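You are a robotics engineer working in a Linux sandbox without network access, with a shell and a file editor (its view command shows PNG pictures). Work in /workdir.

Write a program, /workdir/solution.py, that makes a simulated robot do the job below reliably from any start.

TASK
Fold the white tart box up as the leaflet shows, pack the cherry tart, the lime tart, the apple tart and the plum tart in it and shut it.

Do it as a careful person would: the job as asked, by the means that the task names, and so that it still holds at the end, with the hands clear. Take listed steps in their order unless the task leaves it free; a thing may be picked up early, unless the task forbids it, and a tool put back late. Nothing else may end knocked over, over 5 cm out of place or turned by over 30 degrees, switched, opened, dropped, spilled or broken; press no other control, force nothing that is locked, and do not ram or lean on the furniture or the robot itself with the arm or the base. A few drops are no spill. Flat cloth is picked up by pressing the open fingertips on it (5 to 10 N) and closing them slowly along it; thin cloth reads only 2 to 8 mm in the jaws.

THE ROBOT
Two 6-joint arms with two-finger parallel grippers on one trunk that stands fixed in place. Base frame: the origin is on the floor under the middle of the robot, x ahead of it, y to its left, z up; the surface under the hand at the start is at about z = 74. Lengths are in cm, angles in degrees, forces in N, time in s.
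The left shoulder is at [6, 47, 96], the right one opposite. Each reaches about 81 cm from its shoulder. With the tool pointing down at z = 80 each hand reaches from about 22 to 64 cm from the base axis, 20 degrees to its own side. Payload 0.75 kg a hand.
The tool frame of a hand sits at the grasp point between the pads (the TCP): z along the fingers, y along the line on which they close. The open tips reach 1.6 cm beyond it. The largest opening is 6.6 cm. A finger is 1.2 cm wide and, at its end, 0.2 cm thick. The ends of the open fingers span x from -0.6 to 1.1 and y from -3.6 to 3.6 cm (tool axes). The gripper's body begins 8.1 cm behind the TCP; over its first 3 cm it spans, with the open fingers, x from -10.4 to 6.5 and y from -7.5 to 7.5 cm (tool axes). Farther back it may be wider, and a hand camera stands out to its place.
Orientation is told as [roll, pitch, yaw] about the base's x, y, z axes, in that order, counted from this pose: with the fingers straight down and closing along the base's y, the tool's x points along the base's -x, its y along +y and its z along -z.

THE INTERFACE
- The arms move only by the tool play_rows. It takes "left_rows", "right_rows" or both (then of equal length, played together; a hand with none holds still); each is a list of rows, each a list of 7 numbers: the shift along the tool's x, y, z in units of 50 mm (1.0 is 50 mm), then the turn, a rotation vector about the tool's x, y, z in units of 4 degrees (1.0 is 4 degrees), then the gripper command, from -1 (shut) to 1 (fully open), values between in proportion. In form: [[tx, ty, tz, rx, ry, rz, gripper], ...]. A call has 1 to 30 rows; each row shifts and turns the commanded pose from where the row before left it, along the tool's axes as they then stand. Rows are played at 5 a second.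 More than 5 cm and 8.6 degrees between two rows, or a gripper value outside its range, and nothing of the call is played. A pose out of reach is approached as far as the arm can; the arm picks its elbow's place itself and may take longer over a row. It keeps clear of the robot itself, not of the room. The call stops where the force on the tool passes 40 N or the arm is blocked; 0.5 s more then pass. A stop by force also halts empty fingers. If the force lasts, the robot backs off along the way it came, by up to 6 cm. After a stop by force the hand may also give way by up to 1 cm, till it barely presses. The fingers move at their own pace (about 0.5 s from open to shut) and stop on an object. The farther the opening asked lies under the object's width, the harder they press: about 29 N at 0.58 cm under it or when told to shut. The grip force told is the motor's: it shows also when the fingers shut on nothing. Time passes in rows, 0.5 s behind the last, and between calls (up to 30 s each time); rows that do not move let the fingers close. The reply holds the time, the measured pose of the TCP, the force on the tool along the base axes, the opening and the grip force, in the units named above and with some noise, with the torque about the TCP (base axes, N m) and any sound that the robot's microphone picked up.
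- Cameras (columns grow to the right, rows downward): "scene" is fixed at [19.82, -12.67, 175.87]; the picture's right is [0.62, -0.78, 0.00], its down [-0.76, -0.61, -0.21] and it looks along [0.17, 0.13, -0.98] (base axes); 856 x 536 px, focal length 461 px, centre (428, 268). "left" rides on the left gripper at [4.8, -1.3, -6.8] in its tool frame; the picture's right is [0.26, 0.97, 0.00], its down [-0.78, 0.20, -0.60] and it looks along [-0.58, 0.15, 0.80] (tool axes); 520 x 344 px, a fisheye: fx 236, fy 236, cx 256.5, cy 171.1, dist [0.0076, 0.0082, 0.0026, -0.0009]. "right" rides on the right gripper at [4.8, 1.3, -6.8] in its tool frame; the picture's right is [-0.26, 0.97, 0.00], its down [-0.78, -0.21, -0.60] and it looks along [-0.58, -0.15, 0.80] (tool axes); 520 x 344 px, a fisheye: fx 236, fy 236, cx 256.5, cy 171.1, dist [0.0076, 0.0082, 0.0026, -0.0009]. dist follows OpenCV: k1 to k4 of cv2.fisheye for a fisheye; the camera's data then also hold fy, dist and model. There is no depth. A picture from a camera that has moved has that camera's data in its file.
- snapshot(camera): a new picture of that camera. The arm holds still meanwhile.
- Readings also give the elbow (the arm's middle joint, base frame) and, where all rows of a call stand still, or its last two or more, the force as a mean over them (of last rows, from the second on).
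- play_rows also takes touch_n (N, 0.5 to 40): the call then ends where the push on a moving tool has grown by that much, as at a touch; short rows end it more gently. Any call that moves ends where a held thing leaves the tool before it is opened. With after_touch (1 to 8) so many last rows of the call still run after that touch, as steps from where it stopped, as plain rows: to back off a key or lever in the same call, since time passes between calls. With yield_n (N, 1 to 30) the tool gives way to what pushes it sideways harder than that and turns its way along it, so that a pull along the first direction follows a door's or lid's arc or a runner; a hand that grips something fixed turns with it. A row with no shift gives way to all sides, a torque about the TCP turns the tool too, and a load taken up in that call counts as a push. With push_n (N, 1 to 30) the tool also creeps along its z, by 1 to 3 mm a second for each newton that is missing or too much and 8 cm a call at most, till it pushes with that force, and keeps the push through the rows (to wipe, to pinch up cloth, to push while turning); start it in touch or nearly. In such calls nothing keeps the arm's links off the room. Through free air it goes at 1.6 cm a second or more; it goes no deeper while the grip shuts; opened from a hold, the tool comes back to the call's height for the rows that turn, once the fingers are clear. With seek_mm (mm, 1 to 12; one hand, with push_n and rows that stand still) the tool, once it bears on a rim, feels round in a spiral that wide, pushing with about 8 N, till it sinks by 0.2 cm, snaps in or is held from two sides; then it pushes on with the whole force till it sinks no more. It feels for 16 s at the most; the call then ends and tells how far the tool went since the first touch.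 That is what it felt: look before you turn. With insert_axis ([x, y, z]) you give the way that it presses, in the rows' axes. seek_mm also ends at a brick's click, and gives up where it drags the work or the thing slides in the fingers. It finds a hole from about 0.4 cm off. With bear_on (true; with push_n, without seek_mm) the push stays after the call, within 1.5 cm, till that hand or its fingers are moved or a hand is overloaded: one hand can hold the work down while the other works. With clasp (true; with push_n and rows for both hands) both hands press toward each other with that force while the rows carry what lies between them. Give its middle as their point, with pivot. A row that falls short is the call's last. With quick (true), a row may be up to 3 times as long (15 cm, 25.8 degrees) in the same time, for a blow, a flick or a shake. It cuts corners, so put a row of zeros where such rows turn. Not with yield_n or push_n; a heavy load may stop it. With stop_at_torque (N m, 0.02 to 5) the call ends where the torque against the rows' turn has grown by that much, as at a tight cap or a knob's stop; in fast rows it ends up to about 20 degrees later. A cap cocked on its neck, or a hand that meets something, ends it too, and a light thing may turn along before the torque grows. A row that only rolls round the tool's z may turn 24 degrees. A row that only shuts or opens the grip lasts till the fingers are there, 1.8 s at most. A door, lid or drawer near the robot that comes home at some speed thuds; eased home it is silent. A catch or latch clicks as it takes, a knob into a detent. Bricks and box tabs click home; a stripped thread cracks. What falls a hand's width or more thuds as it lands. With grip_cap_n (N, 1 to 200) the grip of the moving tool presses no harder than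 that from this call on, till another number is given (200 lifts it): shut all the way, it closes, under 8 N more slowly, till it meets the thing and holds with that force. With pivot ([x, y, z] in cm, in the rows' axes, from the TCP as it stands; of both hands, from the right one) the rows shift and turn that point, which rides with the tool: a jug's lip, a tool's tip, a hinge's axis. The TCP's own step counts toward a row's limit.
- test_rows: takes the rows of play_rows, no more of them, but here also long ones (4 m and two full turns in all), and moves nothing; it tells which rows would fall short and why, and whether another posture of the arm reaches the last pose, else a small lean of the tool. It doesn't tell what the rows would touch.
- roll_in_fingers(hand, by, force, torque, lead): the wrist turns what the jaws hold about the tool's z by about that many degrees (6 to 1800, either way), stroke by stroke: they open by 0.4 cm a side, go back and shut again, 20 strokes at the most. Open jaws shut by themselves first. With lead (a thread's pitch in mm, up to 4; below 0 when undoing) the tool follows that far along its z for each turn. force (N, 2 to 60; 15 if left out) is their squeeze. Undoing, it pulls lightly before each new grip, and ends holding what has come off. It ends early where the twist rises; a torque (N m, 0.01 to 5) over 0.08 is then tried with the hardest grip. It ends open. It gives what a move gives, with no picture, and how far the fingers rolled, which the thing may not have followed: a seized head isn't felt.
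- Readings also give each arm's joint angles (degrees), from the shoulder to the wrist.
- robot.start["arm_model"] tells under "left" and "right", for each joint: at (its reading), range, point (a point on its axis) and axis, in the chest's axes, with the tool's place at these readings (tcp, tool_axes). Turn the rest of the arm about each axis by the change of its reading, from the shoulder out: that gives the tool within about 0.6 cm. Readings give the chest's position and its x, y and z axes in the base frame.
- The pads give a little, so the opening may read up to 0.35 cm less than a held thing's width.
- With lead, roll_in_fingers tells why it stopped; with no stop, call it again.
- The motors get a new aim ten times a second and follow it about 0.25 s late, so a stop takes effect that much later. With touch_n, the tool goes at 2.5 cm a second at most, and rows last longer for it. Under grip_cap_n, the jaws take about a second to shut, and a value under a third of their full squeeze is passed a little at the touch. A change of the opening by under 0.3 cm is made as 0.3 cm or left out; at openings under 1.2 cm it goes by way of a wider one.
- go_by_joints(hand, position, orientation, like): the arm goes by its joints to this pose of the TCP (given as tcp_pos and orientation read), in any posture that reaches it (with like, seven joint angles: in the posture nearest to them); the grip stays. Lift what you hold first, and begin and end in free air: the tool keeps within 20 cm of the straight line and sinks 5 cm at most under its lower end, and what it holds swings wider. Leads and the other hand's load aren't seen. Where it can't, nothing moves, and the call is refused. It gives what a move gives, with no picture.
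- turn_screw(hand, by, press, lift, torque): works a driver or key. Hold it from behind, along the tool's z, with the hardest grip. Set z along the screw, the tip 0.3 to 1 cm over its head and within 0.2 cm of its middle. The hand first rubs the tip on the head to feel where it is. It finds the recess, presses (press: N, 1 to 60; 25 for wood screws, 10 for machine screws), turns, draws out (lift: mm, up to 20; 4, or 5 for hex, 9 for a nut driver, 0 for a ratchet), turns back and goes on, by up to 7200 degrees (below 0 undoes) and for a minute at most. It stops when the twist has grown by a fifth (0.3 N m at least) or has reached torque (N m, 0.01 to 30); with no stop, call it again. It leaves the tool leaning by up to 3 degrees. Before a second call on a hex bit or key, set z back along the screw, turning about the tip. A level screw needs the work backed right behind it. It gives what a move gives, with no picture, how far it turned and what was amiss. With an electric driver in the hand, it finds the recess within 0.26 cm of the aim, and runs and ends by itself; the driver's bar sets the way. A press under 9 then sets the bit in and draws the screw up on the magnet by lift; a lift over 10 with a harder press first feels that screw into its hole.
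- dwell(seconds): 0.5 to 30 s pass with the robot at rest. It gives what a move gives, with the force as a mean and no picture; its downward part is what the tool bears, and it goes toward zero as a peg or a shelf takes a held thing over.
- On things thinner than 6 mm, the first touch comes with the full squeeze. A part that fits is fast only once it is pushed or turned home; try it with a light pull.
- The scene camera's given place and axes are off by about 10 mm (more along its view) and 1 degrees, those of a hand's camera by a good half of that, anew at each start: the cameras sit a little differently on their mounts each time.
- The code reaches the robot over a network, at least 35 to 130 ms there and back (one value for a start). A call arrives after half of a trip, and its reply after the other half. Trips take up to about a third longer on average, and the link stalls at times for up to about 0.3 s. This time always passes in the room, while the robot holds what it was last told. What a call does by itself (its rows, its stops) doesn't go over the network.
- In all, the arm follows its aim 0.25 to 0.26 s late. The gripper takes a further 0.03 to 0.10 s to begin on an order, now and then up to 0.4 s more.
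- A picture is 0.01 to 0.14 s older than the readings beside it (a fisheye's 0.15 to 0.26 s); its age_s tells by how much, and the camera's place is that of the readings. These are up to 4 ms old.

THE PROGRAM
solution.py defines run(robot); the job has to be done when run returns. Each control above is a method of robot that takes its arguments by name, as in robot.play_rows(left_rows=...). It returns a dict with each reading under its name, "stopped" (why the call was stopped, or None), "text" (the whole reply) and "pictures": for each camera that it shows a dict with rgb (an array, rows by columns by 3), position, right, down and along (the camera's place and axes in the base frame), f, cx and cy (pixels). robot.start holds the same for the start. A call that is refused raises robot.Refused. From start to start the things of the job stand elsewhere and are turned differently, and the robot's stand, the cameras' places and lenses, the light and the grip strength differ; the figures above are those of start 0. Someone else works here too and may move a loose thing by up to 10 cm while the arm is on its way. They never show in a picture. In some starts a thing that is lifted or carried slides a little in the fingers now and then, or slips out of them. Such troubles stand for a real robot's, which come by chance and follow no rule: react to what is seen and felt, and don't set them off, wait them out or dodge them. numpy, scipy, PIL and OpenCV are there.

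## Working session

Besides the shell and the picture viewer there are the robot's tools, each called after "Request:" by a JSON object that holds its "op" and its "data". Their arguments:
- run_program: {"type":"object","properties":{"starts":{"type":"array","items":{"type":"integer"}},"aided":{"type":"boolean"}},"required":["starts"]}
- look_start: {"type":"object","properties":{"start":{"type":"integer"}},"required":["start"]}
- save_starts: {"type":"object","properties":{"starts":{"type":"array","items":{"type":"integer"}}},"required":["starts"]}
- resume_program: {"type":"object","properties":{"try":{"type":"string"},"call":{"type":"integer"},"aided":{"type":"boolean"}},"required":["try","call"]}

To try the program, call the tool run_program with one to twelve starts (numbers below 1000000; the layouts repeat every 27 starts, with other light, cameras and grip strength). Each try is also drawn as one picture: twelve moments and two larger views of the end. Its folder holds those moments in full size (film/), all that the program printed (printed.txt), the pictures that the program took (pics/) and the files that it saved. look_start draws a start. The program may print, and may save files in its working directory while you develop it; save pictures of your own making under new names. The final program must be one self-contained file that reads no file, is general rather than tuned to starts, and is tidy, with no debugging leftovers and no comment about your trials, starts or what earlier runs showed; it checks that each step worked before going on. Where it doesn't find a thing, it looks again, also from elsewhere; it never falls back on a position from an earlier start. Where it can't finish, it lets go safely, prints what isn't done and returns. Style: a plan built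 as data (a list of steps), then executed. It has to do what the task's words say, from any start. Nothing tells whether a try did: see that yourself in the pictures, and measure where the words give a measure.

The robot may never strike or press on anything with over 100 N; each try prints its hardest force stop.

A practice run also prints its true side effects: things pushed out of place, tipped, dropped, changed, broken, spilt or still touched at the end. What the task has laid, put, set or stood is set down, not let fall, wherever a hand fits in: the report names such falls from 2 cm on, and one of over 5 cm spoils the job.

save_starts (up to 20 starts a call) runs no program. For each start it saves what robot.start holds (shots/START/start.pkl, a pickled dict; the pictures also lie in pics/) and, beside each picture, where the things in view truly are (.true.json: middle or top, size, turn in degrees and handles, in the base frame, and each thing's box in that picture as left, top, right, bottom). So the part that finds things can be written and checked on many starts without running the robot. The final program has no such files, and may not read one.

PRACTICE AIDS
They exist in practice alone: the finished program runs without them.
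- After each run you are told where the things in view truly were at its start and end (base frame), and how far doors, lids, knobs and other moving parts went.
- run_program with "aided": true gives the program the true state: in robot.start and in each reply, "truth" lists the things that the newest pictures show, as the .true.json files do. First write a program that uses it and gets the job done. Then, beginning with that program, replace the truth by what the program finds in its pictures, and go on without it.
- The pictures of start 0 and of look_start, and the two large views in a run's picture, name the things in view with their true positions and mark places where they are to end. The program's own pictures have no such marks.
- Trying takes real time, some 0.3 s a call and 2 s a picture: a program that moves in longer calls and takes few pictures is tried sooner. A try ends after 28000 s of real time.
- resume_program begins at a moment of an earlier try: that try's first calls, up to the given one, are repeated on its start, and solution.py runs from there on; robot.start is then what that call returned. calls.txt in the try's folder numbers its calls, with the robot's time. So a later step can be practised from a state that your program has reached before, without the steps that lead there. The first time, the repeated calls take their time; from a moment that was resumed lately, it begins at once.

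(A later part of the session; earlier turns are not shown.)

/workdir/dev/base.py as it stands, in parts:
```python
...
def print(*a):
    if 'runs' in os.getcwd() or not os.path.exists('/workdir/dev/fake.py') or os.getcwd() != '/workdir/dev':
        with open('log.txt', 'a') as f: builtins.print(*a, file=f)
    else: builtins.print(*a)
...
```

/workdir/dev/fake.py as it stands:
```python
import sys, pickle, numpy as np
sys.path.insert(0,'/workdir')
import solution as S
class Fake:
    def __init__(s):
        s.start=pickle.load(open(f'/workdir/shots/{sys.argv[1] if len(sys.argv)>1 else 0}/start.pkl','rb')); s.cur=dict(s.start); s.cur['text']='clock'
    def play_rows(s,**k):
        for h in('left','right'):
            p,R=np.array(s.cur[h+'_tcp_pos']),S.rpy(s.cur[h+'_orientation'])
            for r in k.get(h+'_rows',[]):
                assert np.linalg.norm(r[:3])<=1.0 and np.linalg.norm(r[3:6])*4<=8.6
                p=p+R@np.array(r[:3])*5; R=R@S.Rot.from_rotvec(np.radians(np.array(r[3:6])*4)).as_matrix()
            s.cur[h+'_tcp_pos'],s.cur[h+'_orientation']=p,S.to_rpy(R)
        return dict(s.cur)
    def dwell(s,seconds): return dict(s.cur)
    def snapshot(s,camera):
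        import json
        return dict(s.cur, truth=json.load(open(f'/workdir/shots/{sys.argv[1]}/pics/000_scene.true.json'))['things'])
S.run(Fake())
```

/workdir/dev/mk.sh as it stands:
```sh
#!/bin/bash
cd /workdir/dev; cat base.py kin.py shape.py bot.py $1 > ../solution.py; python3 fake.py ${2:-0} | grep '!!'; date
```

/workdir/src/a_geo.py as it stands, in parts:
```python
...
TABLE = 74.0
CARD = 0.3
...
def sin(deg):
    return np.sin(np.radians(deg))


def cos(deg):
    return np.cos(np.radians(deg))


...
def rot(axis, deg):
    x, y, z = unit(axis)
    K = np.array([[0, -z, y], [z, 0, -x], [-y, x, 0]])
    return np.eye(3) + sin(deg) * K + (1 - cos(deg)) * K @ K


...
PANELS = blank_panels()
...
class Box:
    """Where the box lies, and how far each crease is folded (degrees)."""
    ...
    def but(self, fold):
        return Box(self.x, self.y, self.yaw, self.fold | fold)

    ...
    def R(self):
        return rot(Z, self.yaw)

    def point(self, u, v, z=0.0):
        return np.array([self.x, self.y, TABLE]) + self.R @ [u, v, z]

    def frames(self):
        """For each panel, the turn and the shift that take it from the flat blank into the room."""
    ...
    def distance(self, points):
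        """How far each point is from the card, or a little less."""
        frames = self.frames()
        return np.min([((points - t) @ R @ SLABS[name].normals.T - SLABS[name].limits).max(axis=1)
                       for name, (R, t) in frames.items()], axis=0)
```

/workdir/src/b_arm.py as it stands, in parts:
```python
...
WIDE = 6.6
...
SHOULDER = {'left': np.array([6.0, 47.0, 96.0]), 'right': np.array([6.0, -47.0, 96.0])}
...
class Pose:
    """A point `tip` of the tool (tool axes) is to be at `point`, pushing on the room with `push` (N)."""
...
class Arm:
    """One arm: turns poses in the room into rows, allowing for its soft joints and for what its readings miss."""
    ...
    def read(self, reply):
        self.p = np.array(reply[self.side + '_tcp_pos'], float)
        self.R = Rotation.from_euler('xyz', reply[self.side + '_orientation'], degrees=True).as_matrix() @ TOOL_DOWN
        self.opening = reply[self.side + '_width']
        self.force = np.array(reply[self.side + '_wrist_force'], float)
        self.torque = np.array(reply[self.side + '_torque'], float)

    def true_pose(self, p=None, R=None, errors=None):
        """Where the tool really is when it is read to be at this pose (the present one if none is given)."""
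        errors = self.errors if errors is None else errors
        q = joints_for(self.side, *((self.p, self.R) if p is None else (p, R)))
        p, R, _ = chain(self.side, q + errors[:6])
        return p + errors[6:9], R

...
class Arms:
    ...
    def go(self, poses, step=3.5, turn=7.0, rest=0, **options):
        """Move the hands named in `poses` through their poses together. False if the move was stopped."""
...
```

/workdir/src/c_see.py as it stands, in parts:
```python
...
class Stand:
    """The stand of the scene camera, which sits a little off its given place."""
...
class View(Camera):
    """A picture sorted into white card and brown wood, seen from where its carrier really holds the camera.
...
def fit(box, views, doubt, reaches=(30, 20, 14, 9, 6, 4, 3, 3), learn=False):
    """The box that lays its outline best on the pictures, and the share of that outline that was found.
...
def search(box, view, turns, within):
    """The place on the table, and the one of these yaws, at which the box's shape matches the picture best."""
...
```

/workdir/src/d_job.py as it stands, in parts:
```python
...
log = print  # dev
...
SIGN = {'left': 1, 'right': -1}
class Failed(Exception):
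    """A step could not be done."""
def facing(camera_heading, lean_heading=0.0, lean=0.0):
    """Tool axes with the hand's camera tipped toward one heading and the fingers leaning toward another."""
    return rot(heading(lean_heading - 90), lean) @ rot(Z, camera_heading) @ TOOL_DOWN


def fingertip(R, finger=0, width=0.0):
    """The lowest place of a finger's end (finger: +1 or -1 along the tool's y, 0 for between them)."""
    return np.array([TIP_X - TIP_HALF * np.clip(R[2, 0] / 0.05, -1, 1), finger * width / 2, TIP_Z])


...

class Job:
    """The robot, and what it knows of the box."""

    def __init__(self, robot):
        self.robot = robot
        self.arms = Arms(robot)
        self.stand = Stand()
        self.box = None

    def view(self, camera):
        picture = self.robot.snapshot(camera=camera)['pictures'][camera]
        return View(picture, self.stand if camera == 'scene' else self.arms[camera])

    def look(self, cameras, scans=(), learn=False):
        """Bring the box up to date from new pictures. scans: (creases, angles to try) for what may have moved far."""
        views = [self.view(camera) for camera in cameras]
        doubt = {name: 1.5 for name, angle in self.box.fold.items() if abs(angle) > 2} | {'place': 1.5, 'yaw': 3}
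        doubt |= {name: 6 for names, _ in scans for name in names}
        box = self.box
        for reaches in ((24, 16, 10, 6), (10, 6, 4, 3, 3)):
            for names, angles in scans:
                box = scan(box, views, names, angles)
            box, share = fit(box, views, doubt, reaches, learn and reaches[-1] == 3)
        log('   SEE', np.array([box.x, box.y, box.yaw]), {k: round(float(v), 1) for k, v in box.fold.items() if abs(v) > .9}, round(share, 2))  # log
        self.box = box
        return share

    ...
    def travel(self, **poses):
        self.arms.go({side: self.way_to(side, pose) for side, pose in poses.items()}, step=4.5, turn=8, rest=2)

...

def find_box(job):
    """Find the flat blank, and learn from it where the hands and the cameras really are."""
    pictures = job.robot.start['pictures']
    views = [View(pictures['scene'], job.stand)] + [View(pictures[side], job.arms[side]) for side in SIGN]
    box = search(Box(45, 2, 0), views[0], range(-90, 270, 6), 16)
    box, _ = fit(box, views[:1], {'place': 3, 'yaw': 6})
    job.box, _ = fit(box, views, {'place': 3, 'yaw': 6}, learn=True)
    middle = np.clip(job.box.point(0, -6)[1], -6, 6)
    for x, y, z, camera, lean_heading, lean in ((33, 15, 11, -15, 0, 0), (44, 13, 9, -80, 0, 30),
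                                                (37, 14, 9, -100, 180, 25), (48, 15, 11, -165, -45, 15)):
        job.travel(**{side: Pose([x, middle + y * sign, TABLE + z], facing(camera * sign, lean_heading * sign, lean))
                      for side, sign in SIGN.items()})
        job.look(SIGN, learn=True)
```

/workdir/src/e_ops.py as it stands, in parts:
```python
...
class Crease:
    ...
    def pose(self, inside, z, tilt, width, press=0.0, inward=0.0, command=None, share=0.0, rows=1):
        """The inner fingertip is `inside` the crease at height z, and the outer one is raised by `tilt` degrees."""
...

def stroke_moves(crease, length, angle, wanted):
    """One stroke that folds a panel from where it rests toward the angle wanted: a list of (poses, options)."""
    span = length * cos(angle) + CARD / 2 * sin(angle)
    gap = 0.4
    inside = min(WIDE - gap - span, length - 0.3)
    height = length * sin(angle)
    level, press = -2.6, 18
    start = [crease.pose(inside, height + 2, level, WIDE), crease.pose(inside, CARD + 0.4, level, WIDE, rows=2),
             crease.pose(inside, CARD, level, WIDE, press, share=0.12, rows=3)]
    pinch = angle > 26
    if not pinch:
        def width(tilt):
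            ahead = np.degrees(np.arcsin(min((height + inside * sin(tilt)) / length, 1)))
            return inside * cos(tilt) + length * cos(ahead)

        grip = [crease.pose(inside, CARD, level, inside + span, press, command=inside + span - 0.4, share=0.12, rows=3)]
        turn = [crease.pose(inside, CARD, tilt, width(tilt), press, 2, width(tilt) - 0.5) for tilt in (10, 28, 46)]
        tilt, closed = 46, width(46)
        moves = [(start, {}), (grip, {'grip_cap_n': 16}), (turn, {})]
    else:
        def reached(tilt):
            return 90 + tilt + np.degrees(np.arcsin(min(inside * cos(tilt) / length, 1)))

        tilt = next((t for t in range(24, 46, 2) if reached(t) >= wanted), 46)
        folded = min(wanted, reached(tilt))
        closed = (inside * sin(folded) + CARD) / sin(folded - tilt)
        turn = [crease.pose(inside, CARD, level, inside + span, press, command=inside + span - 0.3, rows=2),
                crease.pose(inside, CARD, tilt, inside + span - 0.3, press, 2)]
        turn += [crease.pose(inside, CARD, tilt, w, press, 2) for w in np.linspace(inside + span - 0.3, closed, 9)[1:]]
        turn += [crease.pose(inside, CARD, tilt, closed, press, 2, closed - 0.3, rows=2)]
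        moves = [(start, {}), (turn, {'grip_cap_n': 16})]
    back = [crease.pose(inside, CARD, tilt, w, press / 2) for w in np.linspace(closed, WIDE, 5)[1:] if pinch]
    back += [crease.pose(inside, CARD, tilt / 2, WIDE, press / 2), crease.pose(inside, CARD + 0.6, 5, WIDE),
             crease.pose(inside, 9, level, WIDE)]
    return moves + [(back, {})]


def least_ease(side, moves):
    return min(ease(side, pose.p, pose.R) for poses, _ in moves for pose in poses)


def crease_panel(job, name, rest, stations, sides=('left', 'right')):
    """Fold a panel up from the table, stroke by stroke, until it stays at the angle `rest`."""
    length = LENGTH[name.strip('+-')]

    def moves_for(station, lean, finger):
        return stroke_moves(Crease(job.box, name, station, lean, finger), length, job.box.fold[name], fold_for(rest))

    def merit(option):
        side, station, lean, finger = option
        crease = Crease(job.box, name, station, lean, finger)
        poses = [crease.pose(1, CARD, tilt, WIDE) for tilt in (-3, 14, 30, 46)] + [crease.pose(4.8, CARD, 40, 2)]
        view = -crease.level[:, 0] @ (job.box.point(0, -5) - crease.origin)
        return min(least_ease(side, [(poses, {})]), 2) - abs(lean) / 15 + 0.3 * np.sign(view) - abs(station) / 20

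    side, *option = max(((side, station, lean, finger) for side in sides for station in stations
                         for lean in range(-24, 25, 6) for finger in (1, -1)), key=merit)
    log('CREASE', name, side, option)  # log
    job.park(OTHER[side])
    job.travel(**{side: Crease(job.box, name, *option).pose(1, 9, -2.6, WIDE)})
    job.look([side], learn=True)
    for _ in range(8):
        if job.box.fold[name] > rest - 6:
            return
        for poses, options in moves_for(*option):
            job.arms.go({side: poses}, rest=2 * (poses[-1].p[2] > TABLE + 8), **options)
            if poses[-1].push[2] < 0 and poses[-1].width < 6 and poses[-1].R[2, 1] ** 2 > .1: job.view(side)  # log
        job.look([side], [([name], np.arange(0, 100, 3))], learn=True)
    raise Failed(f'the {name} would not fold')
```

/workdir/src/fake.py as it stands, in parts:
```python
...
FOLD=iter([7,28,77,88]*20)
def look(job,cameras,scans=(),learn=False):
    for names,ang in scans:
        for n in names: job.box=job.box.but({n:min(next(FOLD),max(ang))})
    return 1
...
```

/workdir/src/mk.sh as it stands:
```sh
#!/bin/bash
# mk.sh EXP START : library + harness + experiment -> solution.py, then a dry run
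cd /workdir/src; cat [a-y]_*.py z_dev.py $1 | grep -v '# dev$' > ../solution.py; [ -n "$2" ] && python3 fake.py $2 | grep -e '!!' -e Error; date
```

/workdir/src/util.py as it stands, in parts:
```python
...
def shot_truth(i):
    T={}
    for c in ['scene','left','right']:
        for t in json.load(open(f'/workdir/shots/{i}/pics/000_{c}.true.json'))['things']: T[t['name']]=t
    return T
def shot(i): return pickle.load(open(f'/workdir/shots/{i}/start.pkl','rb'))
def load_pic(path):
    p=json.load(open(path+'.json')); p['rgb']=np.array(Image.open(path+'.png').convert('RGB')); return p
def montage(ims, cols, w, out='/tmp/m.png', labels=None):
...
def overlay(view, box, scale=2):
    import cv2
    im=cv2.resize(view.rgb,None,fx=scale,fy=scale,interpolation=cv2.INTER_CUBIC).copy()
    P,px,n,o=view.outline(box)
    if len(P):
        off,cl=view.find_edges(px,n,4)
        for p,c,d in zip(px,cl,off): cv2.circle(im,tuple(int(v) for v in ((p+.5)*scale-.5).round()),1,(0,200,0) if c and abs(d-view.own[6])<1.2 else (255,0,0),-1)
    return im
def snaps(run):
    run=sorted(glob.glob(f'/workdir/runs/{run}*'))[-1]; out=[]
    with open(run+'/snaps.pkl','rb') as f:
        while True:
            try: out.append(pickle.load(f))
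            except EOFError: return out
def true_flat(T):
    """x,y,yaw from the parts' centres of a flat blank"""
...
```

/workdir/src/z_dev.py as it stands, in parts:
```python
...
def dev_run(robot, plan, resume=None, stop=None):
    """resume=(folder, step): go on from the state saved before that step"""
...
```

```bash
cd /workdir/src; cat > t8.py <<'EOF'
import sys
from d_job import *
from util import *
def load(run):
    st=int(run.split('start')[1]); S=snaps(run)
    d=sorted(glob.glob(f'/workdir/runs/{run}*'))[-1]
    s0=dict(shot(st%27)); s0['pictures']={c:load_pic(f'{d}/pics/000_{c}') for c in ('scene','left','right')}
    return s0,S
def touch(A,S):
    out=[]
    for n,c,r in S[8:]:
        if c=='scene': continue
        A[c].read(r); p,R=A[c].true_pose()
        if r[c+'_wrist_force'][2]>12: out.append((c[0],round(min((p+R@[x,s*r[c+'_width']/2,1.6])[2] for x in(-.05,.95) for s in(1,-1))-74.3,2)))
    return out
for run in sys.argv[1:]:
    s0,S=load(run)
    A={h:Arm(h,s0) for h in SHOULDER}; stand=Stand()
    sc=View(s0['pictures']['scene'],stand); box=search(Box(45,2,0),sc,range(0,360,6),16); box,_=fit(box,[sc],dict(place=3,yaw=6))
    V=[sc]+[View(s0['pictures'][h],A[h]) for h in A]
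    for n,c,r in S[:8]: A[c].read(r); V.append(View(r['pictures'][c],A[c]))
    box,sh=fit(box,V,dict(place=3,yaw=6),(40,30,30,20,20,14,9,6,4,3,3),learn=True)
    print(run,np.array([box.x,box.y,box.yaw]),round(sh,2),*(A[h].errors.round(1) for h in A)); print(touch(A,S)); print(np.array([v.own for v in V]).std(0)*[1,1,1,57,57,57,1])
    if run==sys.argv[1]: montage([overlay(v,box) for v in V[1:]],4,420)
EOF
python3 t8.py 026_start13 026_start10 026_start26
```

```text
026_start13 [ 39.09   5.1  345.5 ] 0.72 [-0.9  0.1 -0.3  2.6 -0.7 -0.7 -0.2 -0.  -0.  -0.2 -0.1  0.5  0.1  0.2 -0.6] [-0.1 -0.2  0.3  0.6 -1.2 -0.9  0.1  0.1 -0.   0.4 -0.  -1.1  0.3  0.5 -0.9]
[('r', np.float64(0.12)), ('r', np.float64(0.11)), ('r', np.float64(0.14)), ('r', np.float64(0.14)), ('r', np.float64(0.06)), ('r', np.float64(0.12)), ('r', np.float64(0.15)), ('r', np.float64(0.14))]
[0.02 0.02 0.02 0.05 0.02 0.04 0.1 ]
(1680, 831)
026_start10 [39.42 -1.93 25.83] 0.78 [ 0.6  0.1 -0.1 -2.2  1.7  0.   0.2 -0.1  0.2  0.4 -0.1  0.6  0.6 -0.6  0. ] [ 0.9 -0.1  0.7 -4.  -0.9  0.6 -0.3  0.2  0.1 -0.8 -0.7  0.9 -0.4  0.1  0.7]
[('l', np.float64(0.06)), ('l', np.float64(0.1)), ('l', np.float64(0.1)), ('l', np.float64(0.12)), ('l', np.float64(0.12)), ('l', np.float64(0.1))]
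[0.02 0.02 0.02 0.04 0.03 0.04 0.11]
026_start26 [ 41.86  -0.24 338.23] 0.75 [-0.4  0.3  0.1  3.9  1.9 -1.3  0.2 -0.5  0.2  0.1  0.1 -0.3  0.5 -0.4 -1.3] [ 1.1 -0.2  0.1 -3.1 -1.3 -0.2 -0.2  0.5 -0.3 -0.7  0.3  0.7  0.6  0.1 -0.3]
[('r', np.float64(0.08)), ('r', np.float64(0.07)), ('r', np.float64(0.09)), ('r', np.float64(0.11)), ('r', np.float64(0.13)), ('r', np.float64(0.02)), ('r', np.float64(0.45)), ('r', np.float64(0.26))]
[0.01 0.02 0.02 0.06 0.03 0.03 0.08]
```

```bash
cd /workdir/src; cat > t9.py <<'EOF'
from d_job import *
from util import *
def draw(i, boxes=(), s=3.2):
    T=shot_truth(i); im=np.full((int(62*s),int(112*s),3),255,np.uint8)
    P=lambda x,y:(int((56-y)*s),int((80-x)*s))
    for k,box in enumerate([Box(*true_flat(T))]+list(boxes)):
        for n,(R,t) in box.frames().items():
            cv2.polylines(im,[np.array([P(*(R@[u,v,0]+t)[:2]) for u,v in PANELS[n][3]])],True,(0,0,0) if k==0 else (0,150,0))
    for n,t in T.items():
        if n.startswith('white tart box'): continue
        c=t.get('centre') or t.get('top')
        if 'tart' in n: cv2.circle(im,P(*c[:2]),int(2.65*s),(255,0,0),-1)
        else:
            z=t.get('size',[3,3]); R=rot(Z,t.get('yaw',0))
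            cv2.polylines(im,[np.array([P(*(R@[a*z[0]/2,b*z[1]/2,0])[:2]+c[:2]) for a,b in((1,1),(1,-1),(-1,-1),(-1,1))])],True,(0,0,255))
    cv2.line(im,P(40,-56),P(40,56),(200,200,200)); cv2.line(im,P(18,0),P(80,0),(200,200,200))
    return im
if __name__=='__main__':
    montage([draw(i) for i in range(27)],5,358,labels=range(27))
    print({n for i in range(27) for n in shot_truth(i) if 'tart' not in n})
EOF
python3 t9.py
```

```text
(1790, 1188)
{'press spindle', 'drain bung', 'hand wheel'}
```

View /tmp/m.png

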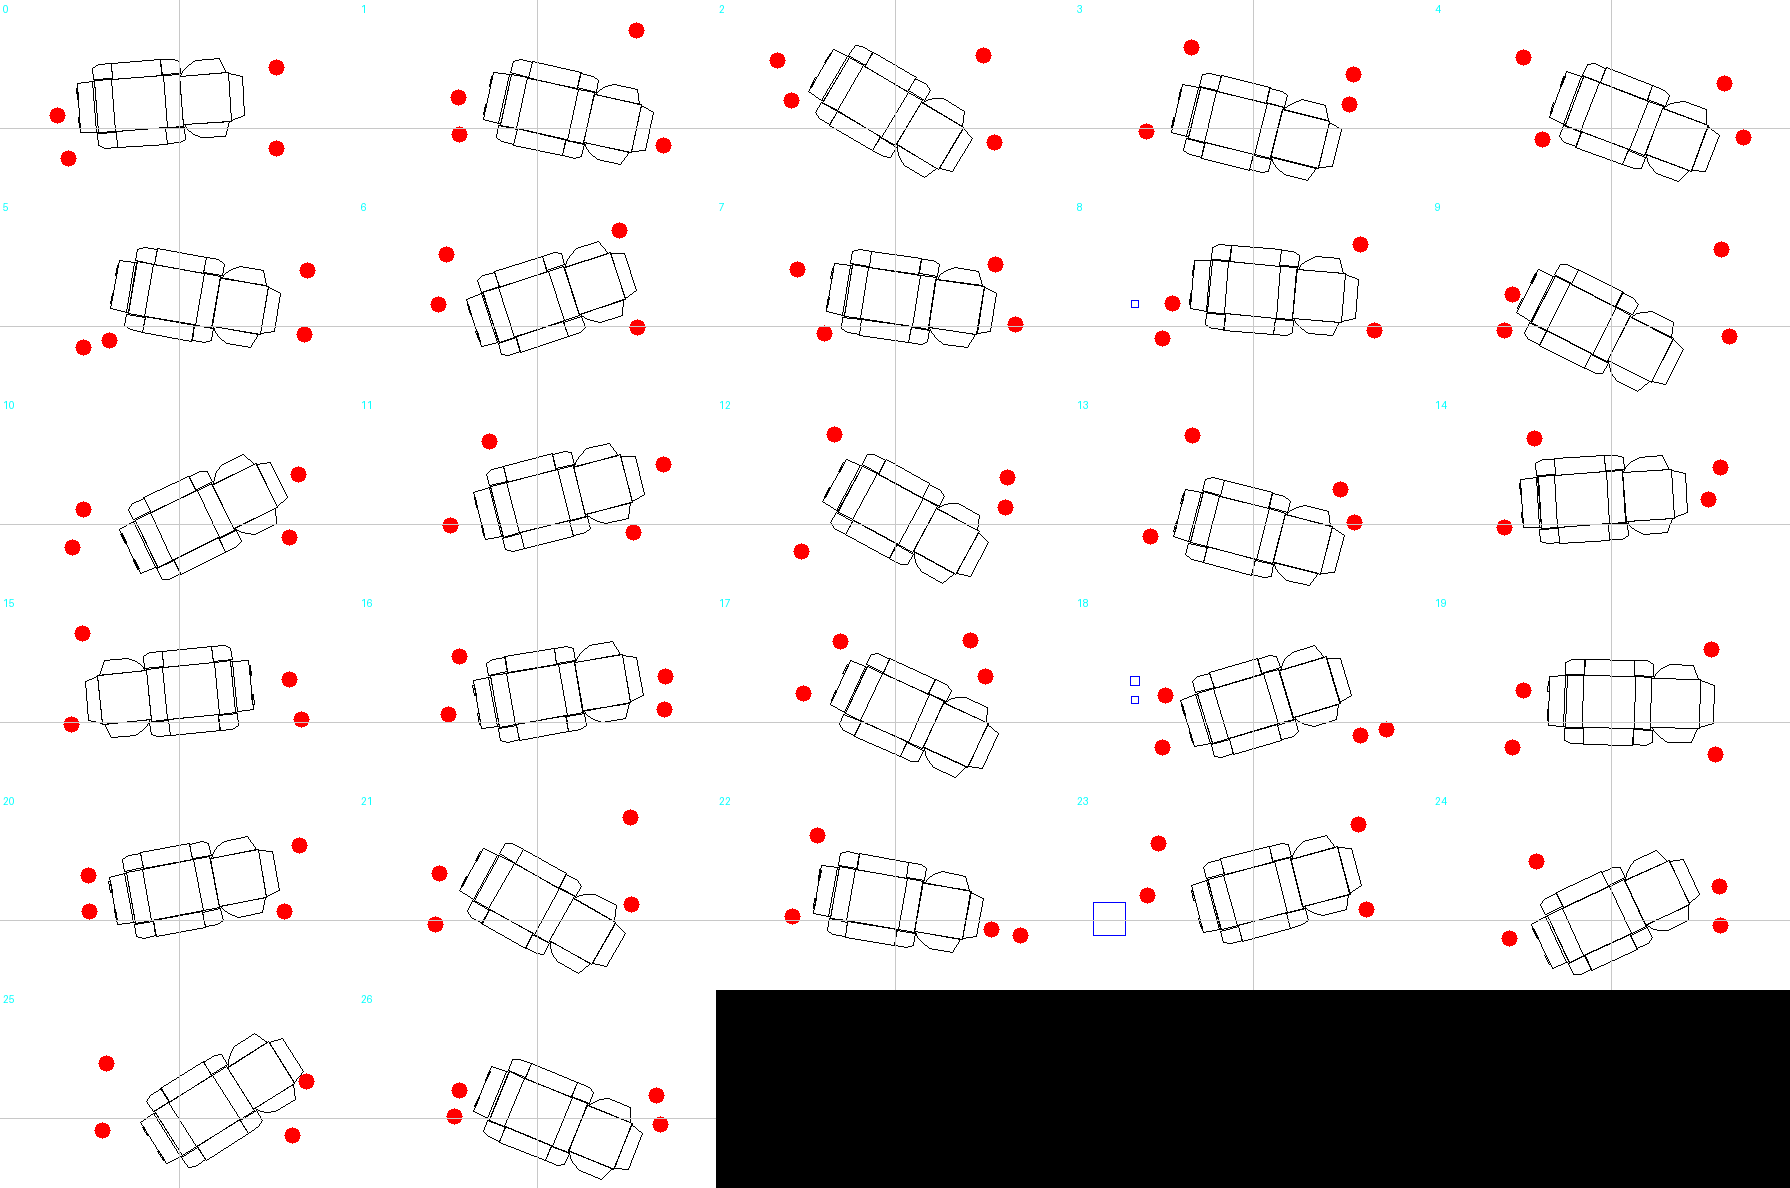

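```bash
cd /workdir/src; cat > t10.py <<'EOF'
from d_job import *
from util import *
for i in range(27):
    T=shot_truth(i); x,y,a=true_flat(T); tarts=np.array([[*t['centre'][:2],74.15] for n,t in T.items() if n.endswith(' tart')])
    a1=0 if abs(a)<90 else 180*np.sign(a); sg=1 if a1==0 else -1
    row=[]
    for y1 in (-2,0,2,4,6,8,10):
        d=np.min([Box(x+(40.5-x)*t,y+(y1*sg-y)*t,a+(a1-a)*t).distance(tarts) for t in np.linspace(0.3,1,8)],0)-2.65
        row.append(d.min())
    print(i,np.round([x,y,a]),np.round(row,0),tarts[:,:2].round(0).astype(int).tolist())
EOF
python3 t10.py
```

```text
0 [48. 13.  4.] [-3. -2. -2. -1.  1.  3.  2.] [[44, 38], [34, -30], [30, 34], [59, -30]]
1 [ 46.  -3. -13.] [ 2.  2.  0. -2. -3. -3. -3.] [[38, 24], [34, -40], [50, 24], [70, -31]]
2 [ 48.   7. -31.] [-3. -3. -2. -0.  2.  3.  1.] [[49, 32], [36, -31], [61, 37], [63, -28]]
3 [ 42.   6. -14.] [-3. -3. -2. -1.  0.  2.  2.] [[39, 33], [47, -30], [65, 19], [57, -31]]
4 [ 44.  -1. -21.] [-0. -1. -2. -3. -3. -3. -3.] [[36, 21], [37, -41], [62, 28], [54, -35]]
5 [ 50.   1. -10.] [ 0. -0. -2. -3. -3. -3. -3.] [[36, 22], [38, -39], [33, 30], [58, -40]]
6 [47.  2. 18.] [-3. -3. -2. -1. -0.  1. -1.] [[47, 31], [39, -31], [62, 28], [70, -26]]
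7 [49.  2. -9.] [-0. -1. -2. -3. -3. -3. -3.] [[38, 22], [40, -38], [58, 30], [59, -31]]
8 [51.  0. -5.] [ 1.  3.  1. -1. -2. -3. -3.] [[36, 28], [66, -33], [47, 25], [39, -38]]
9 [ 42.   9. -27.] [-0.  2.  2.  2.  1.  1. -1.] [[38, 33], [37, -37], [50, 31], [64, -34]]
10 [40. -2. 26.] [-3. -1. -0.  1.  2. -0. -2.] [[33, 34], [36, -34], [44, 30], [56, -37]]
11 [47. -0. 14.] [-3. -3. -3. -2. -1. -2. -3.] [[40, 27], [37, -30], [66, 15], [58, -39]]
12 [ 45.   2. -29.] [-3. -1.  1.  2.  1. -0. -1.] [[31, 29], [45, -34], [68, 19], [55, -35]]
13 [ 39.   5. -14.] [-3. -3. -2.  0.  1.  1.  0.] [[36, 32], [40, -32], [68, 19], [51, -27]]
14 [48.  9.  4.] [-3. -3. -2. -1.  1.  3.  2.] [[39, 33], [48, -30], [67, 24], [58, -34]]
15 [  50.   -4. -174.] [-3. -2.  0.  2.  3.  4.  3.] [[39, 34], [41, -38], [68, 30], [53, -35]]
16 [49.  0. 10.] [ 2.  4.  4.  2. -0. -2. -3.] [[42, 28], [44, -40], [60, 24], [54, -40]]
17 [ 44.   0. -24.] [-1. -0.  1.  2.  1. -1. -2.] [[49, 29], [54, -28], [65, 17], [66, -23]]
18 [45.  2. 17.] [-3. -2. -0.  1. -0. -2. -3.] [[32, 28], [38, -42], [48, 28], [36, -34]]
19 [46.  1. -1.] [ 0.  2.  2.  2. -0. -1. -2.] [[32, 31], [30, -33], [50, 28], [63, -31]]
20 [49.  2. 10.] [-3. -3. -1. -0.  0. -2. -3.] [[43, 28], [43, -33], [54, 28], [63, -38]]
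21 [ 47.   4. -29.] [-3. -3. -3. -2. -1.  0. -0.] [[39, 32], [45, -30], [54, 30], [72, -29]]
22 [ 46.   6. -10.] [-3. -3. -3. -1.  1.  2.  0.] [[41, 32], [35, -39], [66, 24], [37, -30]]
23 [48. -1. 15.] [-2. -1. -0.  0.  1.  1.  1.] [[48, 33], [43, -35], [64, 30], [70, -33]]
24 [40.  5. 25.] [-3. -1.  1.  2.  3.  2. -0.] [[34, 32], [38, -34], [58, 23], [50, -34]]
25 [42. -8. 32.] [-2. -0.  0. -2. -3. -3. -3.] [[36, 24], [35, -35], [57, 23], [51, -40]]
26 [ 42.  -0. -22.] [-0.  1.  0. -1. -2. -3. -3.] [[40, 26], [38, -39], [49, 24], [47, -37]]
```

```bash
cd /workdir/src; python3 - <<'EOF'
import re
s=open('d_job.py').read()
i=s.index('def find_box')
s=s[:i]+'''def find_box(job):
    """Find the flat blank, and learn from it where the hands and the cameras really are."""
    pictures = job.robot.start['pictures']
    views = [View(pictures['scene'], job.stand)] + [View(pictures[side], job.arms[side]) for side in SIGN]
    doubt = {'place': 3, 'yaw': 6}
    job.box, _ = fit(search(Box(45, 2, 0), views[0], range(-90, 270, 6), 16), views[:1], doubt)
    middle = np.clip(job.box.point(0, -6)[1], -6, 6)
    for x, y, z, camera, lean_heading, lean in ((33, 15, 11, -15, 0, 0), (44, 13, 9, -80, 0, 30),
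                                                (37, 14, 9, -100, 180, 25), (48, 15, 11, -165, -45, 15)):
        job.travel(**{side: Pose([x, middle + y * sign, TABLE + z], facing(camera * sign, lean_heading * sign, lean))
                      for side, sign in SIGN.items()})
        views += [job.view(side) for side in SIGN]
    job.box, share = fit(job.box, views, doubt, (40, 30, 30, 20, 20, 14, 9, 6, 4, 3, 3), learn=True)
    log('   CAL', np.array([job.box.x, job.box.y, job.box.yaw]), round(share, 2), *(job.arms[h].errors.round(1) for h in SIGN))  # log
'''
s=s.replace('''class Job:''','''class Stance:
    """A way to hold the hand, in the box's axes: where its camera looks, and where and how far its fingers lean."""

    def __init__(self, box, look, toward=0.0, lean=0.0):
        self.box, self.R = box, facing(box.yaw + look, box.yaw + toward, lean)

    def at(self, u, v, z, width, finger=(0, 0, 0), push=(0, 0, 0), command=None, rows=1):
        """The end of the finger on the side `finger` (or the place between the two) is at (u, v, z)."""
        which = np.sign(np.round(self.R[:, 1] @ self.box.R @ finger, 3))
        return Pose(self.box.point(u, v, z), self.R, fingertip(self.R, which, width),
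                    width if command is None else command, self.box.R @ push, rows)


class Job:''')
s=s.replace('''    def view(self, camera):''','''    def hand(self, end):
        """The hand that is nearer to the box's front (end = 1) or to its lid (end = -1)."""
        return 'left' if end * cos(self.box.yaw) > 0 else 'right'

    @property
    def near(self):
        """The sign of u on the robot's side of the box."""
        return -np.sign(cos(self.box.yaw))

    def view(self, camera):''')
s=s.replace("def look(self, cameras, scans=(), learn=False):","def look(self, cameras, scans=()):").replace(", reaches, learn and reaches[-1] == 3)",", reaches)")
open('d_job.py','w').write(s)
s=open('e_ops.py').read()
i=s.index('def stroke_moves'); j=s.index('def least_ease')
s=s[:i]+'''def stroke_moves(crease, length, angle, wanted):
    """One stroke that folds a panel from where it rests toward the angle wanted: a list of (poses, options).

    The inner finger pins the box down. The outer one takes the panel's edge along as the hand tips over,
    and, once the panel stands high enough not to slip off, draws it in.
    """
    span = length * cos(angle) + CARD / 2 * sin(angle)
    inside = min(WIDE - 0.4 - span, length - 0.3)
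    height = length * sin(angle)
    level, press = -2.6, 14

    def width(tilt):
        return inside * cos(tilt) + np.sqrt(max(length ** 2 - (height + inside * sin(tilt)) ** 2, 0))

    def reached(tilt):
        return 90 + tilt + np.degrees(np.arcsin(min(inside * cos(tilt) / length, 1)))

    pinch = angle > 26
    tilt = next((t for t in range(24, 46, 2) if pinch and reached(t) >= wanted), 46)
    start = [crease.pose(inside, height + 2, level, WIDE), crease.pose(inside, CARD + 0.4, level, WIDE, rows=2),
             crease.pose(inside, CARD, level, WIDE, press, share=0.12, rows=3)]
    grip = [crease.pose(inside, CARD, level, inside + span, press, command=inside + span - 0.4, share=0.12, rows=3)]
    turn = [crease.pose(inside, CARD, t, width(t), press, 2, width(t) - 0.5) for t in tilt * np.array([0.22, 0.6, 1])]
    back = []
    if pinch:
        folded = min(wanted, reached(tilt))
        closed = min((inside * sin(folded) + CARD) / sin(folded - tilt), width(tilt) - 0.5)
        turn += [crease.pose(inside, CARD, tilt, w, press, 2) for w in np.linspace(width(tilt) - 0.5, closed, 6)[1:]]
        turn += [crease.pose(inside, CARD, tilt, closed, press, 2, closed - 0.3, rows=2)]
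        back = [crease.pose(inside, CARD, tilt, w, press / 2) for w in np.linspace(closed, WIDE, 5)[1:]]
    back += [crease.pose(inside, CARD, tilt / 2, WIDE, press / 2), crease.pose(inside, CARD + 0.6, 5, WIDE),
             crease.pose(inside, 9, level, WIDE)]
    return [(start, {}), (grip, {'grip_cap_n': 16}), (turn, {}), (back, {})]


'''+s[j:]
s=s.replace(', learn=True','')
s=s.replace("if poses[-1].push[2] < 0 and poses[-1].width < 6 and poses[-1].R[2, 1] ** 2 > .1: job.view(side)  # log","if job.box.fold[name] > 26 and poses[-1].push[2] < 0 and poses[-1].width < 6 and poses[-1].R[2, 1] ** 2 > .1: job.view(side)  # log")
s+='''

# ---------------------------------------------------------------- moving and holding the box

def drag_box(job, x, y):
    """Slide the blank under the fingertips to where both hands reach all of it."""
    yaw = 180 * round(job.box.yaw / 180)
    spots = {1: 11, -1: -19}
    for _ in range(3):
        box = job.box
        if np.hypot(box.x - x, box.y - y) < 1 and abs(box.yaw - yaw) < 3:
            return

        def pressing(end, share, z, press):
            moved = Box(box.x + share * (x - box.x), box.y + share * (y - box.y), box.yaw + share * (yaw - box.yaw))
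            return Stance(moved, -90 * end).at(3 * job.near, spots[end], z, 3, push=-press * Z, rows=2)

        job.travel(**{job.hand(end): pressing(end, 0, 2, 0) for end in spots})
        job.arms.go({job.hand(end): [pressing(end, 0, CARD + 0.3, 0)]
                     + [pressing(end, share, CARD, 10) for share in np.linspace(0, 1, 6)]
                     + [pressing(end, 1, CARD, 10), pressing(end, 1, CARD + 0.5, 0), pressing(end, 1, 11, 0)]
                     for end in spots}, rest=2)
        job.box = Box(x, y, yaw)
        job.look(SIGN)
    raise Failed('the blank would not slide into reach')


def hold(job, end, u, v, press=16):
    """Pin the box's floor down with the hand from that end."""
    stance, side = Stance(job.box, -90 * end, -90 * end, 25), job.hand(end)
    job.travel(**{side: stance.at(u, v, 2, WIDE)})
    job.arms.go({side: [stance.at(u, v, CARD + 0.3, WIDE), stance.at(u, v, CARD, WIDE, push=-press * Z, rows=2)]})


def fold_ear(job, end, sign):
    """Sweep an ear round with one finger, and pinch it onto its side wall so that it stays in."""
    name = f"{'front' if end > 0 else 'back'} ear{'+' if sign > 0 else '-'}"
    side = job.hand(end)
    stance = Stance(job.box, 90 * end, -90 * end, 10)
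    wall = 8.15 + 5 * cos(job.box.fold['side' + name[-1]])

    def finger(u, v, z=2.3, width=WIDE, **more):
        return stance.at(u * sign, v * end, z, width, (-sign, 0, 0), **more)

    job.travel(**{side: finger(wall + 1.8, 11.5, 8)})
    job.arms.go({side: [finger(wall + 1.8, 11.5), finger(7, 11.3), finger(4.5, 10)]}, step=1.5)
    job.view(job.hand(-end))  # log
    job.arms.go({side: [finger(3.5, 7), finger(4, 4.5)]}, step=1.5)
    job.view(job.hand(-end))  # log
    job.arms.go({side: [finger(8.9 - w, 4.3, width=w) for w in (5, 4, 3, 2, 1.2)] + [finger(7.7, 4.3, width=1.2, command=0.3, rows=3)]}, grip_cap_n=16)
    job.view(job.hand(-end))  # log
    job.arms.go({side: [finger(9.6 - w, 4.3, width=w) for w in (3, 4.5, 6)] + [finger(3.5, 4.3, 9)]}, step=2, rest=2)
    job.view(job.hand(-end))  # log
    job.box = job.box.but({name: 85})
'''
open('e_ops.py','w').write(s)
s=open('fake.py').read().replace("def look(job,cameras,scans=(),learn=False)","def look(job,cameras,scans=())")
open('fake.py','w').write(s)
EOF
cat > x3.py <<'EOF'
ST = (-5, -2.5, 0, 2.5, 5)
def park(job, end): job.park(job.hand(end))
PLAN = [(find_box,), (drag_box, 40.5, 3), (crease_panel, 'side+', 80, ST), (crease_panel, 'side-', 80, ST),
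        (park, 1), (hold, -1, 0, -4), (fold_ear, 1, 1), (fold_ear, 1, -1), (park, -1), (hold, 1, 0, 4), (fold_ear, -1, 1), (fold_ear, -1, -1), (park, 1), (park, -1)]
def run(robot): dev_run(robot, PLAN)
EOF
./mk.sh x3.py 16; python3 fake.py 16 | grep CREASE
```

```text
   !!EASE 59 right [-0.8 19. ] [ 35.45  79.07   8.15   8.14  86.97 125.44]
   !!EASE 60 right [-0.7  0. ] [ 35.45  78.74  11.55   8.18  83.94 125.  ]
   !!EASE 64 right [-0.4  4. ] [ 44.46  80.51  16.17   7.33  76.39 133.17]
   !!EASE 66 right [-0.2  0. ] [ 44.6   79.61  17.98   7.34  75.46 133.18]
   !!EASE 68 right [-1.4  1. ] [ 45.48  74.08   2.08   7.04  96.63 136.74]
!! sim time 136.40000000000006
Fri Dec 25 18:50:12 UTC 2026
CREASE side+ left [-5, 12, -1]
CREASE side- left [5, -12, 1]
```

```bash
cd /workdir/src; python3 - <<'EOF'
s=open('e_ops.py').read()
s=s.replace("Stance(job.box, 90 * end, -90 * end, 10)","Stance(job.box, 90 * end, -90 * end, 20)")
s=s.replace("return stance.at(u * sign, v * end, z, width,","return stance.at(u * sign, (v - 0.7) * end, z, width,")
open('e_ops.py','w').write(s)
EOF
sed -i 's/40.5, 3/40.5, 2/' x3.py; ./mk.sh x3.py 16; ./mk.sh x3.py 19;  ./mk.sh x3.py 9
```

```text
!! sim time 136.60000000000005
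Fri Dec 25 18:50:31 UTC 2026
!! sim time 136.40000000000006
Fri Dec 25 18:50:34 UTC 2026
!! sim time 137.00000000000006
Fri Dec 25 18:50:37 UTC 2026
```

Request:
{"op": "run_program", "data": {"starts": [16,19,9], "aided": true}}

```text
start 16: the program ran to its end; ended at 120 s after 66 calls; force stops 0; side effects: none; picture: runs/027_start16/film.png
truly, at the start (base frame, cm): white tart box middle [48.7, 0.1, 74.1], turned -170.0 degrees; cherry tart middle [42.4, 27.7, 74.9], turned 16.0 degrees; white tart box inside top [48.7, -0.1, 74.3], turned -170.0 degrees; lime tart middle [43.8, -39.7, 74.9], turned 109.0 degrees; apple tart middle [60.5, 24.3, 74.9], turned 118.0 degrees; plum tart middle [54.1, -40.0, 74.9], turned -162.0 degrees; white tart box right front ear middle [36.3, 8.8, 74.1], turned to -0.0 degrees (shut 90.0, open 0.0); white tart box inner wall middle [45.8, 16.3, 74.1], turned to -0.0 degrees (shut 90.0, open 0.0); white tart box wall top middle [46.3, 13.5, 74.1], turned to -0.0 degrees (shut 90.0, open 0.0); white tart box front wall middle [46.8, 10.7, 74.1], turned to -0.0 degrees (shut 90.0, open 0.0); white tart box right side middle [38.1, -1.7, 74.1], turned to -0.0 degrees (shut 90.0, open 0.0); white tart box right back ear middle [39.9, -12.3, 74.1], turned to 0.0 degrees (shut 90.0, open 0.0); white tart box right lid wing middle [42.8, -22.5, 74.1], turned to 0.0 degrees (shut 90.0, open 0.0); white tart box back wall middle [50.5, -10.5, 74.1], turned to -0.0 degrees (shut 90.0, open 0.0); white tart box left front ear middle [57.4, 12.5, 74.1], turned to -0.0 degrees (shut 90.0, open 0.0); white tart box lid middle [52.2, -20.5, 74.1], turned to 0.0 degrees (shut 90.0, open 0.0)
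truly, at the end (base frame, cm): white tart box middle [35.0, 3.1, 74.2], turned -173.0 degrees; cherry tart middle [42.4, 27.7, 74.9], turned 16.0 degrees; white tart box inside top [35.0, 2.9, 74.3], turned -173.0 degrees; lime tart middle [43.8, -39.7, 74.9], turned 109.0 degrees; apple tart middle [60.5, 24.3, 74.9], turned 118.0 degrees; plum tart middle [54.1, -40.0, 74.9], turned -162.0 degrees; white tart box left side middle [45.6, 4.4, 74.2], turned to 0.4 degrees (shut 90.0, open 0.0); white tart box left front ear middle [44.3, 15.1, 74.2], turned to 1.0 degrees (shut 90.0, open 0.0); white tart box front wall middle [33.6, 13.7, 74.2], turned to 0.1 degrees (shut 90.0, open 0.0); white tart box wall top middle [33.3, 16.6, 74.2], turned to 0.2 degrees (shut 90.0, open 0.0); white tart box left back ear middle [46.9, -6.2, 74.2], turned to 0.5 degrees (shut 90.0, open 0.0); white tart box inner wall middle [32.9, 19.4, 74.2], turned to 0.0 degrees (shut 90.0, open 0.0); white tart box back wall middle [36.3, -7.6, 74.2], turned to -0.0 degrees (shut 90.0, open 0.0); white tart box right side middle [24.3, 1.8, 74.2], turned to 0.0 degrees (shut 90.0, open 0.0); white tart box right front ear middle [23.0, 12.4, 74.2], turned to 0.2 degrees (shut 90.0, open 0.0); white tart box right lid wing middle [28.0, -19.2, 74.2], turned to 0.2 degrees (shut 90.0, open 0.0)
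truly, parts that move: white tart box right front ear turns from 90 (shut) to 0 (open) degrees: -0 at the start, -0 to 0.2 on the way, 0.2 at the end; white tart box inner wall turns from 90 (shut) to 0 (open) degrees: -0 at the start, -0 to -0 on the way, 0 at the end; white tart box wall top turns from 90 (shut) to 0 (open) degrees: -0 at the start, -0 to 0.4 on the way, 0.2 at the end; white tart box front wall turns from 90 (shut) to 0 (open) degrees: -0 at the start, -0 to 0.3 on the way, 0.1 at the end; white tart box right side turns from 90 (shut) to 0 (open) degrees: -0 at the start, -0 to 0.1 on the way, 0 at the end; white tart box right back ear turns from 90 (shut) to 0 (open) degrees: 0 at the start, -0.3 to 0.3 on the way, -0.2 at the end; white tart box right lid wing turns from 90 (shut) to 0 (open) degrees: 0 at the start, 0 to 0.2 on the way, 0.2 at the end; white tart box back wall turns from 90 (shut) to 0 (open) degrees: -0 at the start, -0.2 to 0.1 on the way, -0 at the end
FAILED the side+ would not fold

start 19: the program ran to its end; ended at 197 s after 119 calls; force stops 1, the hardest at 40 N; side effects: none; picture: runs/027_start19/film.png
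truly, at the start (base frame, cm): white tart box middle [46.2, 0.7, 74.1], turned 179.0 degrees; cherry tart middle [32.0, 30.9, 74.9], turned 63.0 degrees; white tart box inside top [46.2, 0.5, 74.3], turned 179.0 degrees; lime tart middle [30.0, -32.7, 74.9], turned 111.0 degrees; apple tart middle [50.0, 27.5, 74.9], turned 12.0 degrees; plum tart middle [62.6, -31.4, 74.9], turned 45.0 degrees; white tart box right back ear middle [35.3, -9.8, 74.1], turned to 0.0 degrees (shut 90.0, open 0.0); white tart box right front ear middle [35.7, 11.7, 74.1], turned to -0.0 degrees (shut 90.0, open 0.0); white tart box right lid wing middle [36.1, -20.4, 74.1], turned to 0.0 degrees (shut 90.0, open 0.0); white tart box back wall middle [46.0, -10.0, 74.1], turned to -0.0 degrees (shut 90.0, open 0.0); white tart box right side middle [35.5, 0.9, 74.1], turned to -0.0 degrees (shut 90.0, open 0.0); white tart box lid middle [45.7, -20.2, 74.1], turned to 0.0 degrees (shut 90.0, open 0.0); white tart box inner wall middle [46.6, 17.1, 74.1], turned to 0.0 degrees (shut 90.0, open 0.0); white tart box wall top middle [46.5, 14.3, 74.1], turned to -0.0 degrees (shut 90.0, open 0.0); white tart box front wall middle [46.4, 11.4, 74.1], turned to -0.0 degrees (shut 90.0, open 0.0); white tart box lid flap middle [45.5, -30.0, 74.1], turned to 0.0 degrees (shut 90.0, open 0.0)
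truly, at the end (base frame, cm): white tart box middle [39.6, 0.7, 74.2], turned 179.0 degrees; white tart box inside top [39.6, 0.6, 74.3], turned 179.0 degrees; lime tart middle [30.0, -32.7, 74.9], turned 111.0 degrees; apple tart middle [50.0, 27.5, 74.9], turned 12.0 degrees; plum tart middle [62.6, -31.4, 74.9], turned 45.0 degrees; basket handle middle [50.0, -46.8, 80.6], turned 0.0 degrees; basket handle middle [50.0, -51.2, 80.6], turned 0.0 degrees; handle holder middle [50.0, -49.0, 75.1], turned 0.0 degrees; white tart box lid flap middle [38.9, -29.9, 74.2], turned to 0.3 degrees (shut 90.0, open 0.0); drain bung middle [41.8, 42.0, 77.1], turned -90.0 degrees; white tart box left lid wing middle [48.8, -20.7, 74.2], turned to 0.4 degrees (shut 90.0, open 0.0); white tart box right front ear middle [30.9, 11.7, 76.6], turned to 0.8 degrees (shut 90.0, open 0.0); white tart box lid middle [39.1, -20.2, 74.1], turned to -0.0 degrees (shut 90.0, open 0.0); press spindle middle [47.8, 42.0, 78.3], turned -90.0 degrees; white tart box inner wall middle [40.0, 17.2, 74.2], turned to 0.0 degrees (shut 90.0, open 0.0); spindle holder middle [44.8, 42.0, 75.2], turned -90.0 degrees
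truly, parts that move: white tart box right back ear turns from 90 (shut) to 0 (open) degrees: 0 at the start, -11.7 to 0.7 on the way, -0.1 at the end; white tart box right front ear turns from 90 (shut) to 0 (open) degrees: -0 at the start, -11.7 to 0.9 on the way, 0.8 at the end; white tart box right lid wing turns from 90 (shut) to 0 (open) degrees: 0 at the start, 0 to 0.3 on the way, 0.3 at the end; white tart box back wall turns from 90 (shut) to 0 (open) degrees: -0 at the start, -0 to 0.4 on the way, 0 at the end; white tart box right side turns from 90 (shut) to 0 (open) degrees: -0 at the start, -0 to 140.6 on the way, 71 at the end; white tart box lid turns from 90 (shut) to 0 (open) degrees: 0 at the start, -0.1 to 0 on the way, -0 at the end; white tart box inner wall turns from 90 (shut) to 0 (open) degrees: 0 at the start, -0.1 to 0 on the way, 0 at the end; white tart box wall top turns from 90 (shut) to 0 (open) degrees: -0 at the start, -0 to 0.4 on the way, 0.2 at the end

start 9: the program ran to its end; ended at 122 s after 70 calls; force stops 0; side effects: none; picture: runs/027_start9/film.png
truly, at the start (base frame, cm): white tart box middle [42.2, 9.3, 74.1], turned 153.0 degrees; cherry tart middle [38.5, 33.3, 74.9], turned 79.0 degrees; white tart box inside top [42.1, 9.2, 74.3], turned 153.0 degrees; lime tart middle [36.6, -36.9, 74.9], turned -73.0 degrees; apple tart middle [49.7, 30.9, 74.9], turned -56.0 degrees; plum tart middle [64.0, -34.5, 74.9], turned -98.0 degrees; white tart box lid middle [32.6, -9.3, 74.1], turned to 0.0 degrees (shut 90.0, open 0.0); white tart box left lid wing middle [41.1, -14.0, 74.1], turned to 0.0 degrees (shut 90.0, open 0.0); white tart box lid flap middle [28.2, -17.9, 74.1], turned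 to 0.0 degrees (shut 90.0, open 0.0); white tart box right lid wing middle [23.9, -5.1, 74.1], turned to 0.0 degrees (shut 90.0, open 0.0); white tart box back wall middle [37.3, -0.2, 74.1], turned to -0.0 degrees (shut 90.0, open 0.0); white tart box left back ear middle [46.8, -5.1, 74.1], turned to 0.0 degrees (shut 90.0, open 0.0); white tart box right back ear middle [27.8, 4.8, 74.1], turned to 0.0 degrees (shut 90.0, open 0.0); white tart box right front ear middle [37.6, 23.8, 74.1], turned to -0.0 degrees (shut 90.0, open 0.0); white tart box right side middle [32.7, 14.2, 74.1], turned to -0.0 degrees (shut 90.0, open 0.0); white tart box front wall middle [47.1, 18.9, 74.1], turned to -0.0 degrees (shut 90.0, open 0.0)
truly, at the end (base frame, cm): white tart box middle [35.8, 3.9, 74.2], turned -176.0 degrees; cherry tart middle [38.5, 33.3, 74.9], turned 79.0 degrees; white tart box inside top [35.9, 3.8, 74.3], turned -176.0 degrees; lime tart middle [36.6, -36.9, 74.9], turned -73.0 degrees; apple tart middle [49.7, 30.9, 74.9], turned -56.0 degrees; plum tart middle [64.0, -34.5, 74.9], turned -98.0 degrees; white tart box left side middle [46.5, 4.6, 74.2], turned to 0.3 degrees (shut 90.0, open 0.0); white tart box left front ear middle [45.9, 15.3, 74.2], turned to 1.0 degrees (shut 90.0, open 0.0); white tart box front wall middle [35.2, 14.6, 74.2], turned to 0.1 degrees (shut 90.0, open 0.0); white tart box wall top middle [35.0, 17.5, 74.2], turned to 0.1 degrees (shut 90.0, open 0.0); white tart box left back ear middle [47.2, -6.1, 74.2], turned to 0.6 degrees (shut 90.0, open 0.0); white tart box inner wall middle [34.8, 20.4, 74.2], turned to -0.0 degrees (shut 90.0, open 0.0); white tart box back wall middle [36.5, -6.8, 74.1], turned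 to -0.0 degrees (shut 90.0, open 0.0); white tart box right side middle [25.1, 3.3, 74.2], turned to 0.1 degrees (shut 90.0, open 0.0); white tart box right front ear middle [24.5, 14.0, 74.2], turned to 0.3 degrees (shut 90.0, open 0.0); white tart box lid flap middle [37.8, -26.7, 74.2], turned to 0.4 degrees (shut 90.0, open 0.0)
truly, parts that move: white tart box lid turns from 90 (shut) to 0 (open) degrees: 0 at the start, 0 to 0 on the way, 0 at the end; white tart box left lid wing turns from 90 (shut) to 0 (open) degrees: 0 at the start, 0 to 0.3 on the way, 0.3 at the end; white tart box lid flap turns from 90 (shut) to 0 (open) degrees: 0 at the start, 0 to 0.4 on the way, 0.4 at the end; white tart box right lid wing turns from 90 (shut) to 0 (open) degrees: 0 at the start, 0 to 0.2 on the way, 0.2 at the end; white tart box back wall turns from 90 (shut) to 0 (open) degrees: -0 at the start, -0 to 0.1 on the way, -0 at the end; white tart box left back ear turns from 90 (shut) to 0 (open) degrees: 0 at the start, 0 to 0.6 on the way, 0.6 at the end; white tart box right back ear turns from 90 (shut) to 0 (open) degrees: 0 at the start, 0 to 0.5 on the way, 0.4 at the end; white tart box right front ear turns from 90 (shut) to 0 (open) degrees: -0 at the start, -0 to 0.3 on the way, 0.3 at the end
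FAILED the side+ would not fold
```

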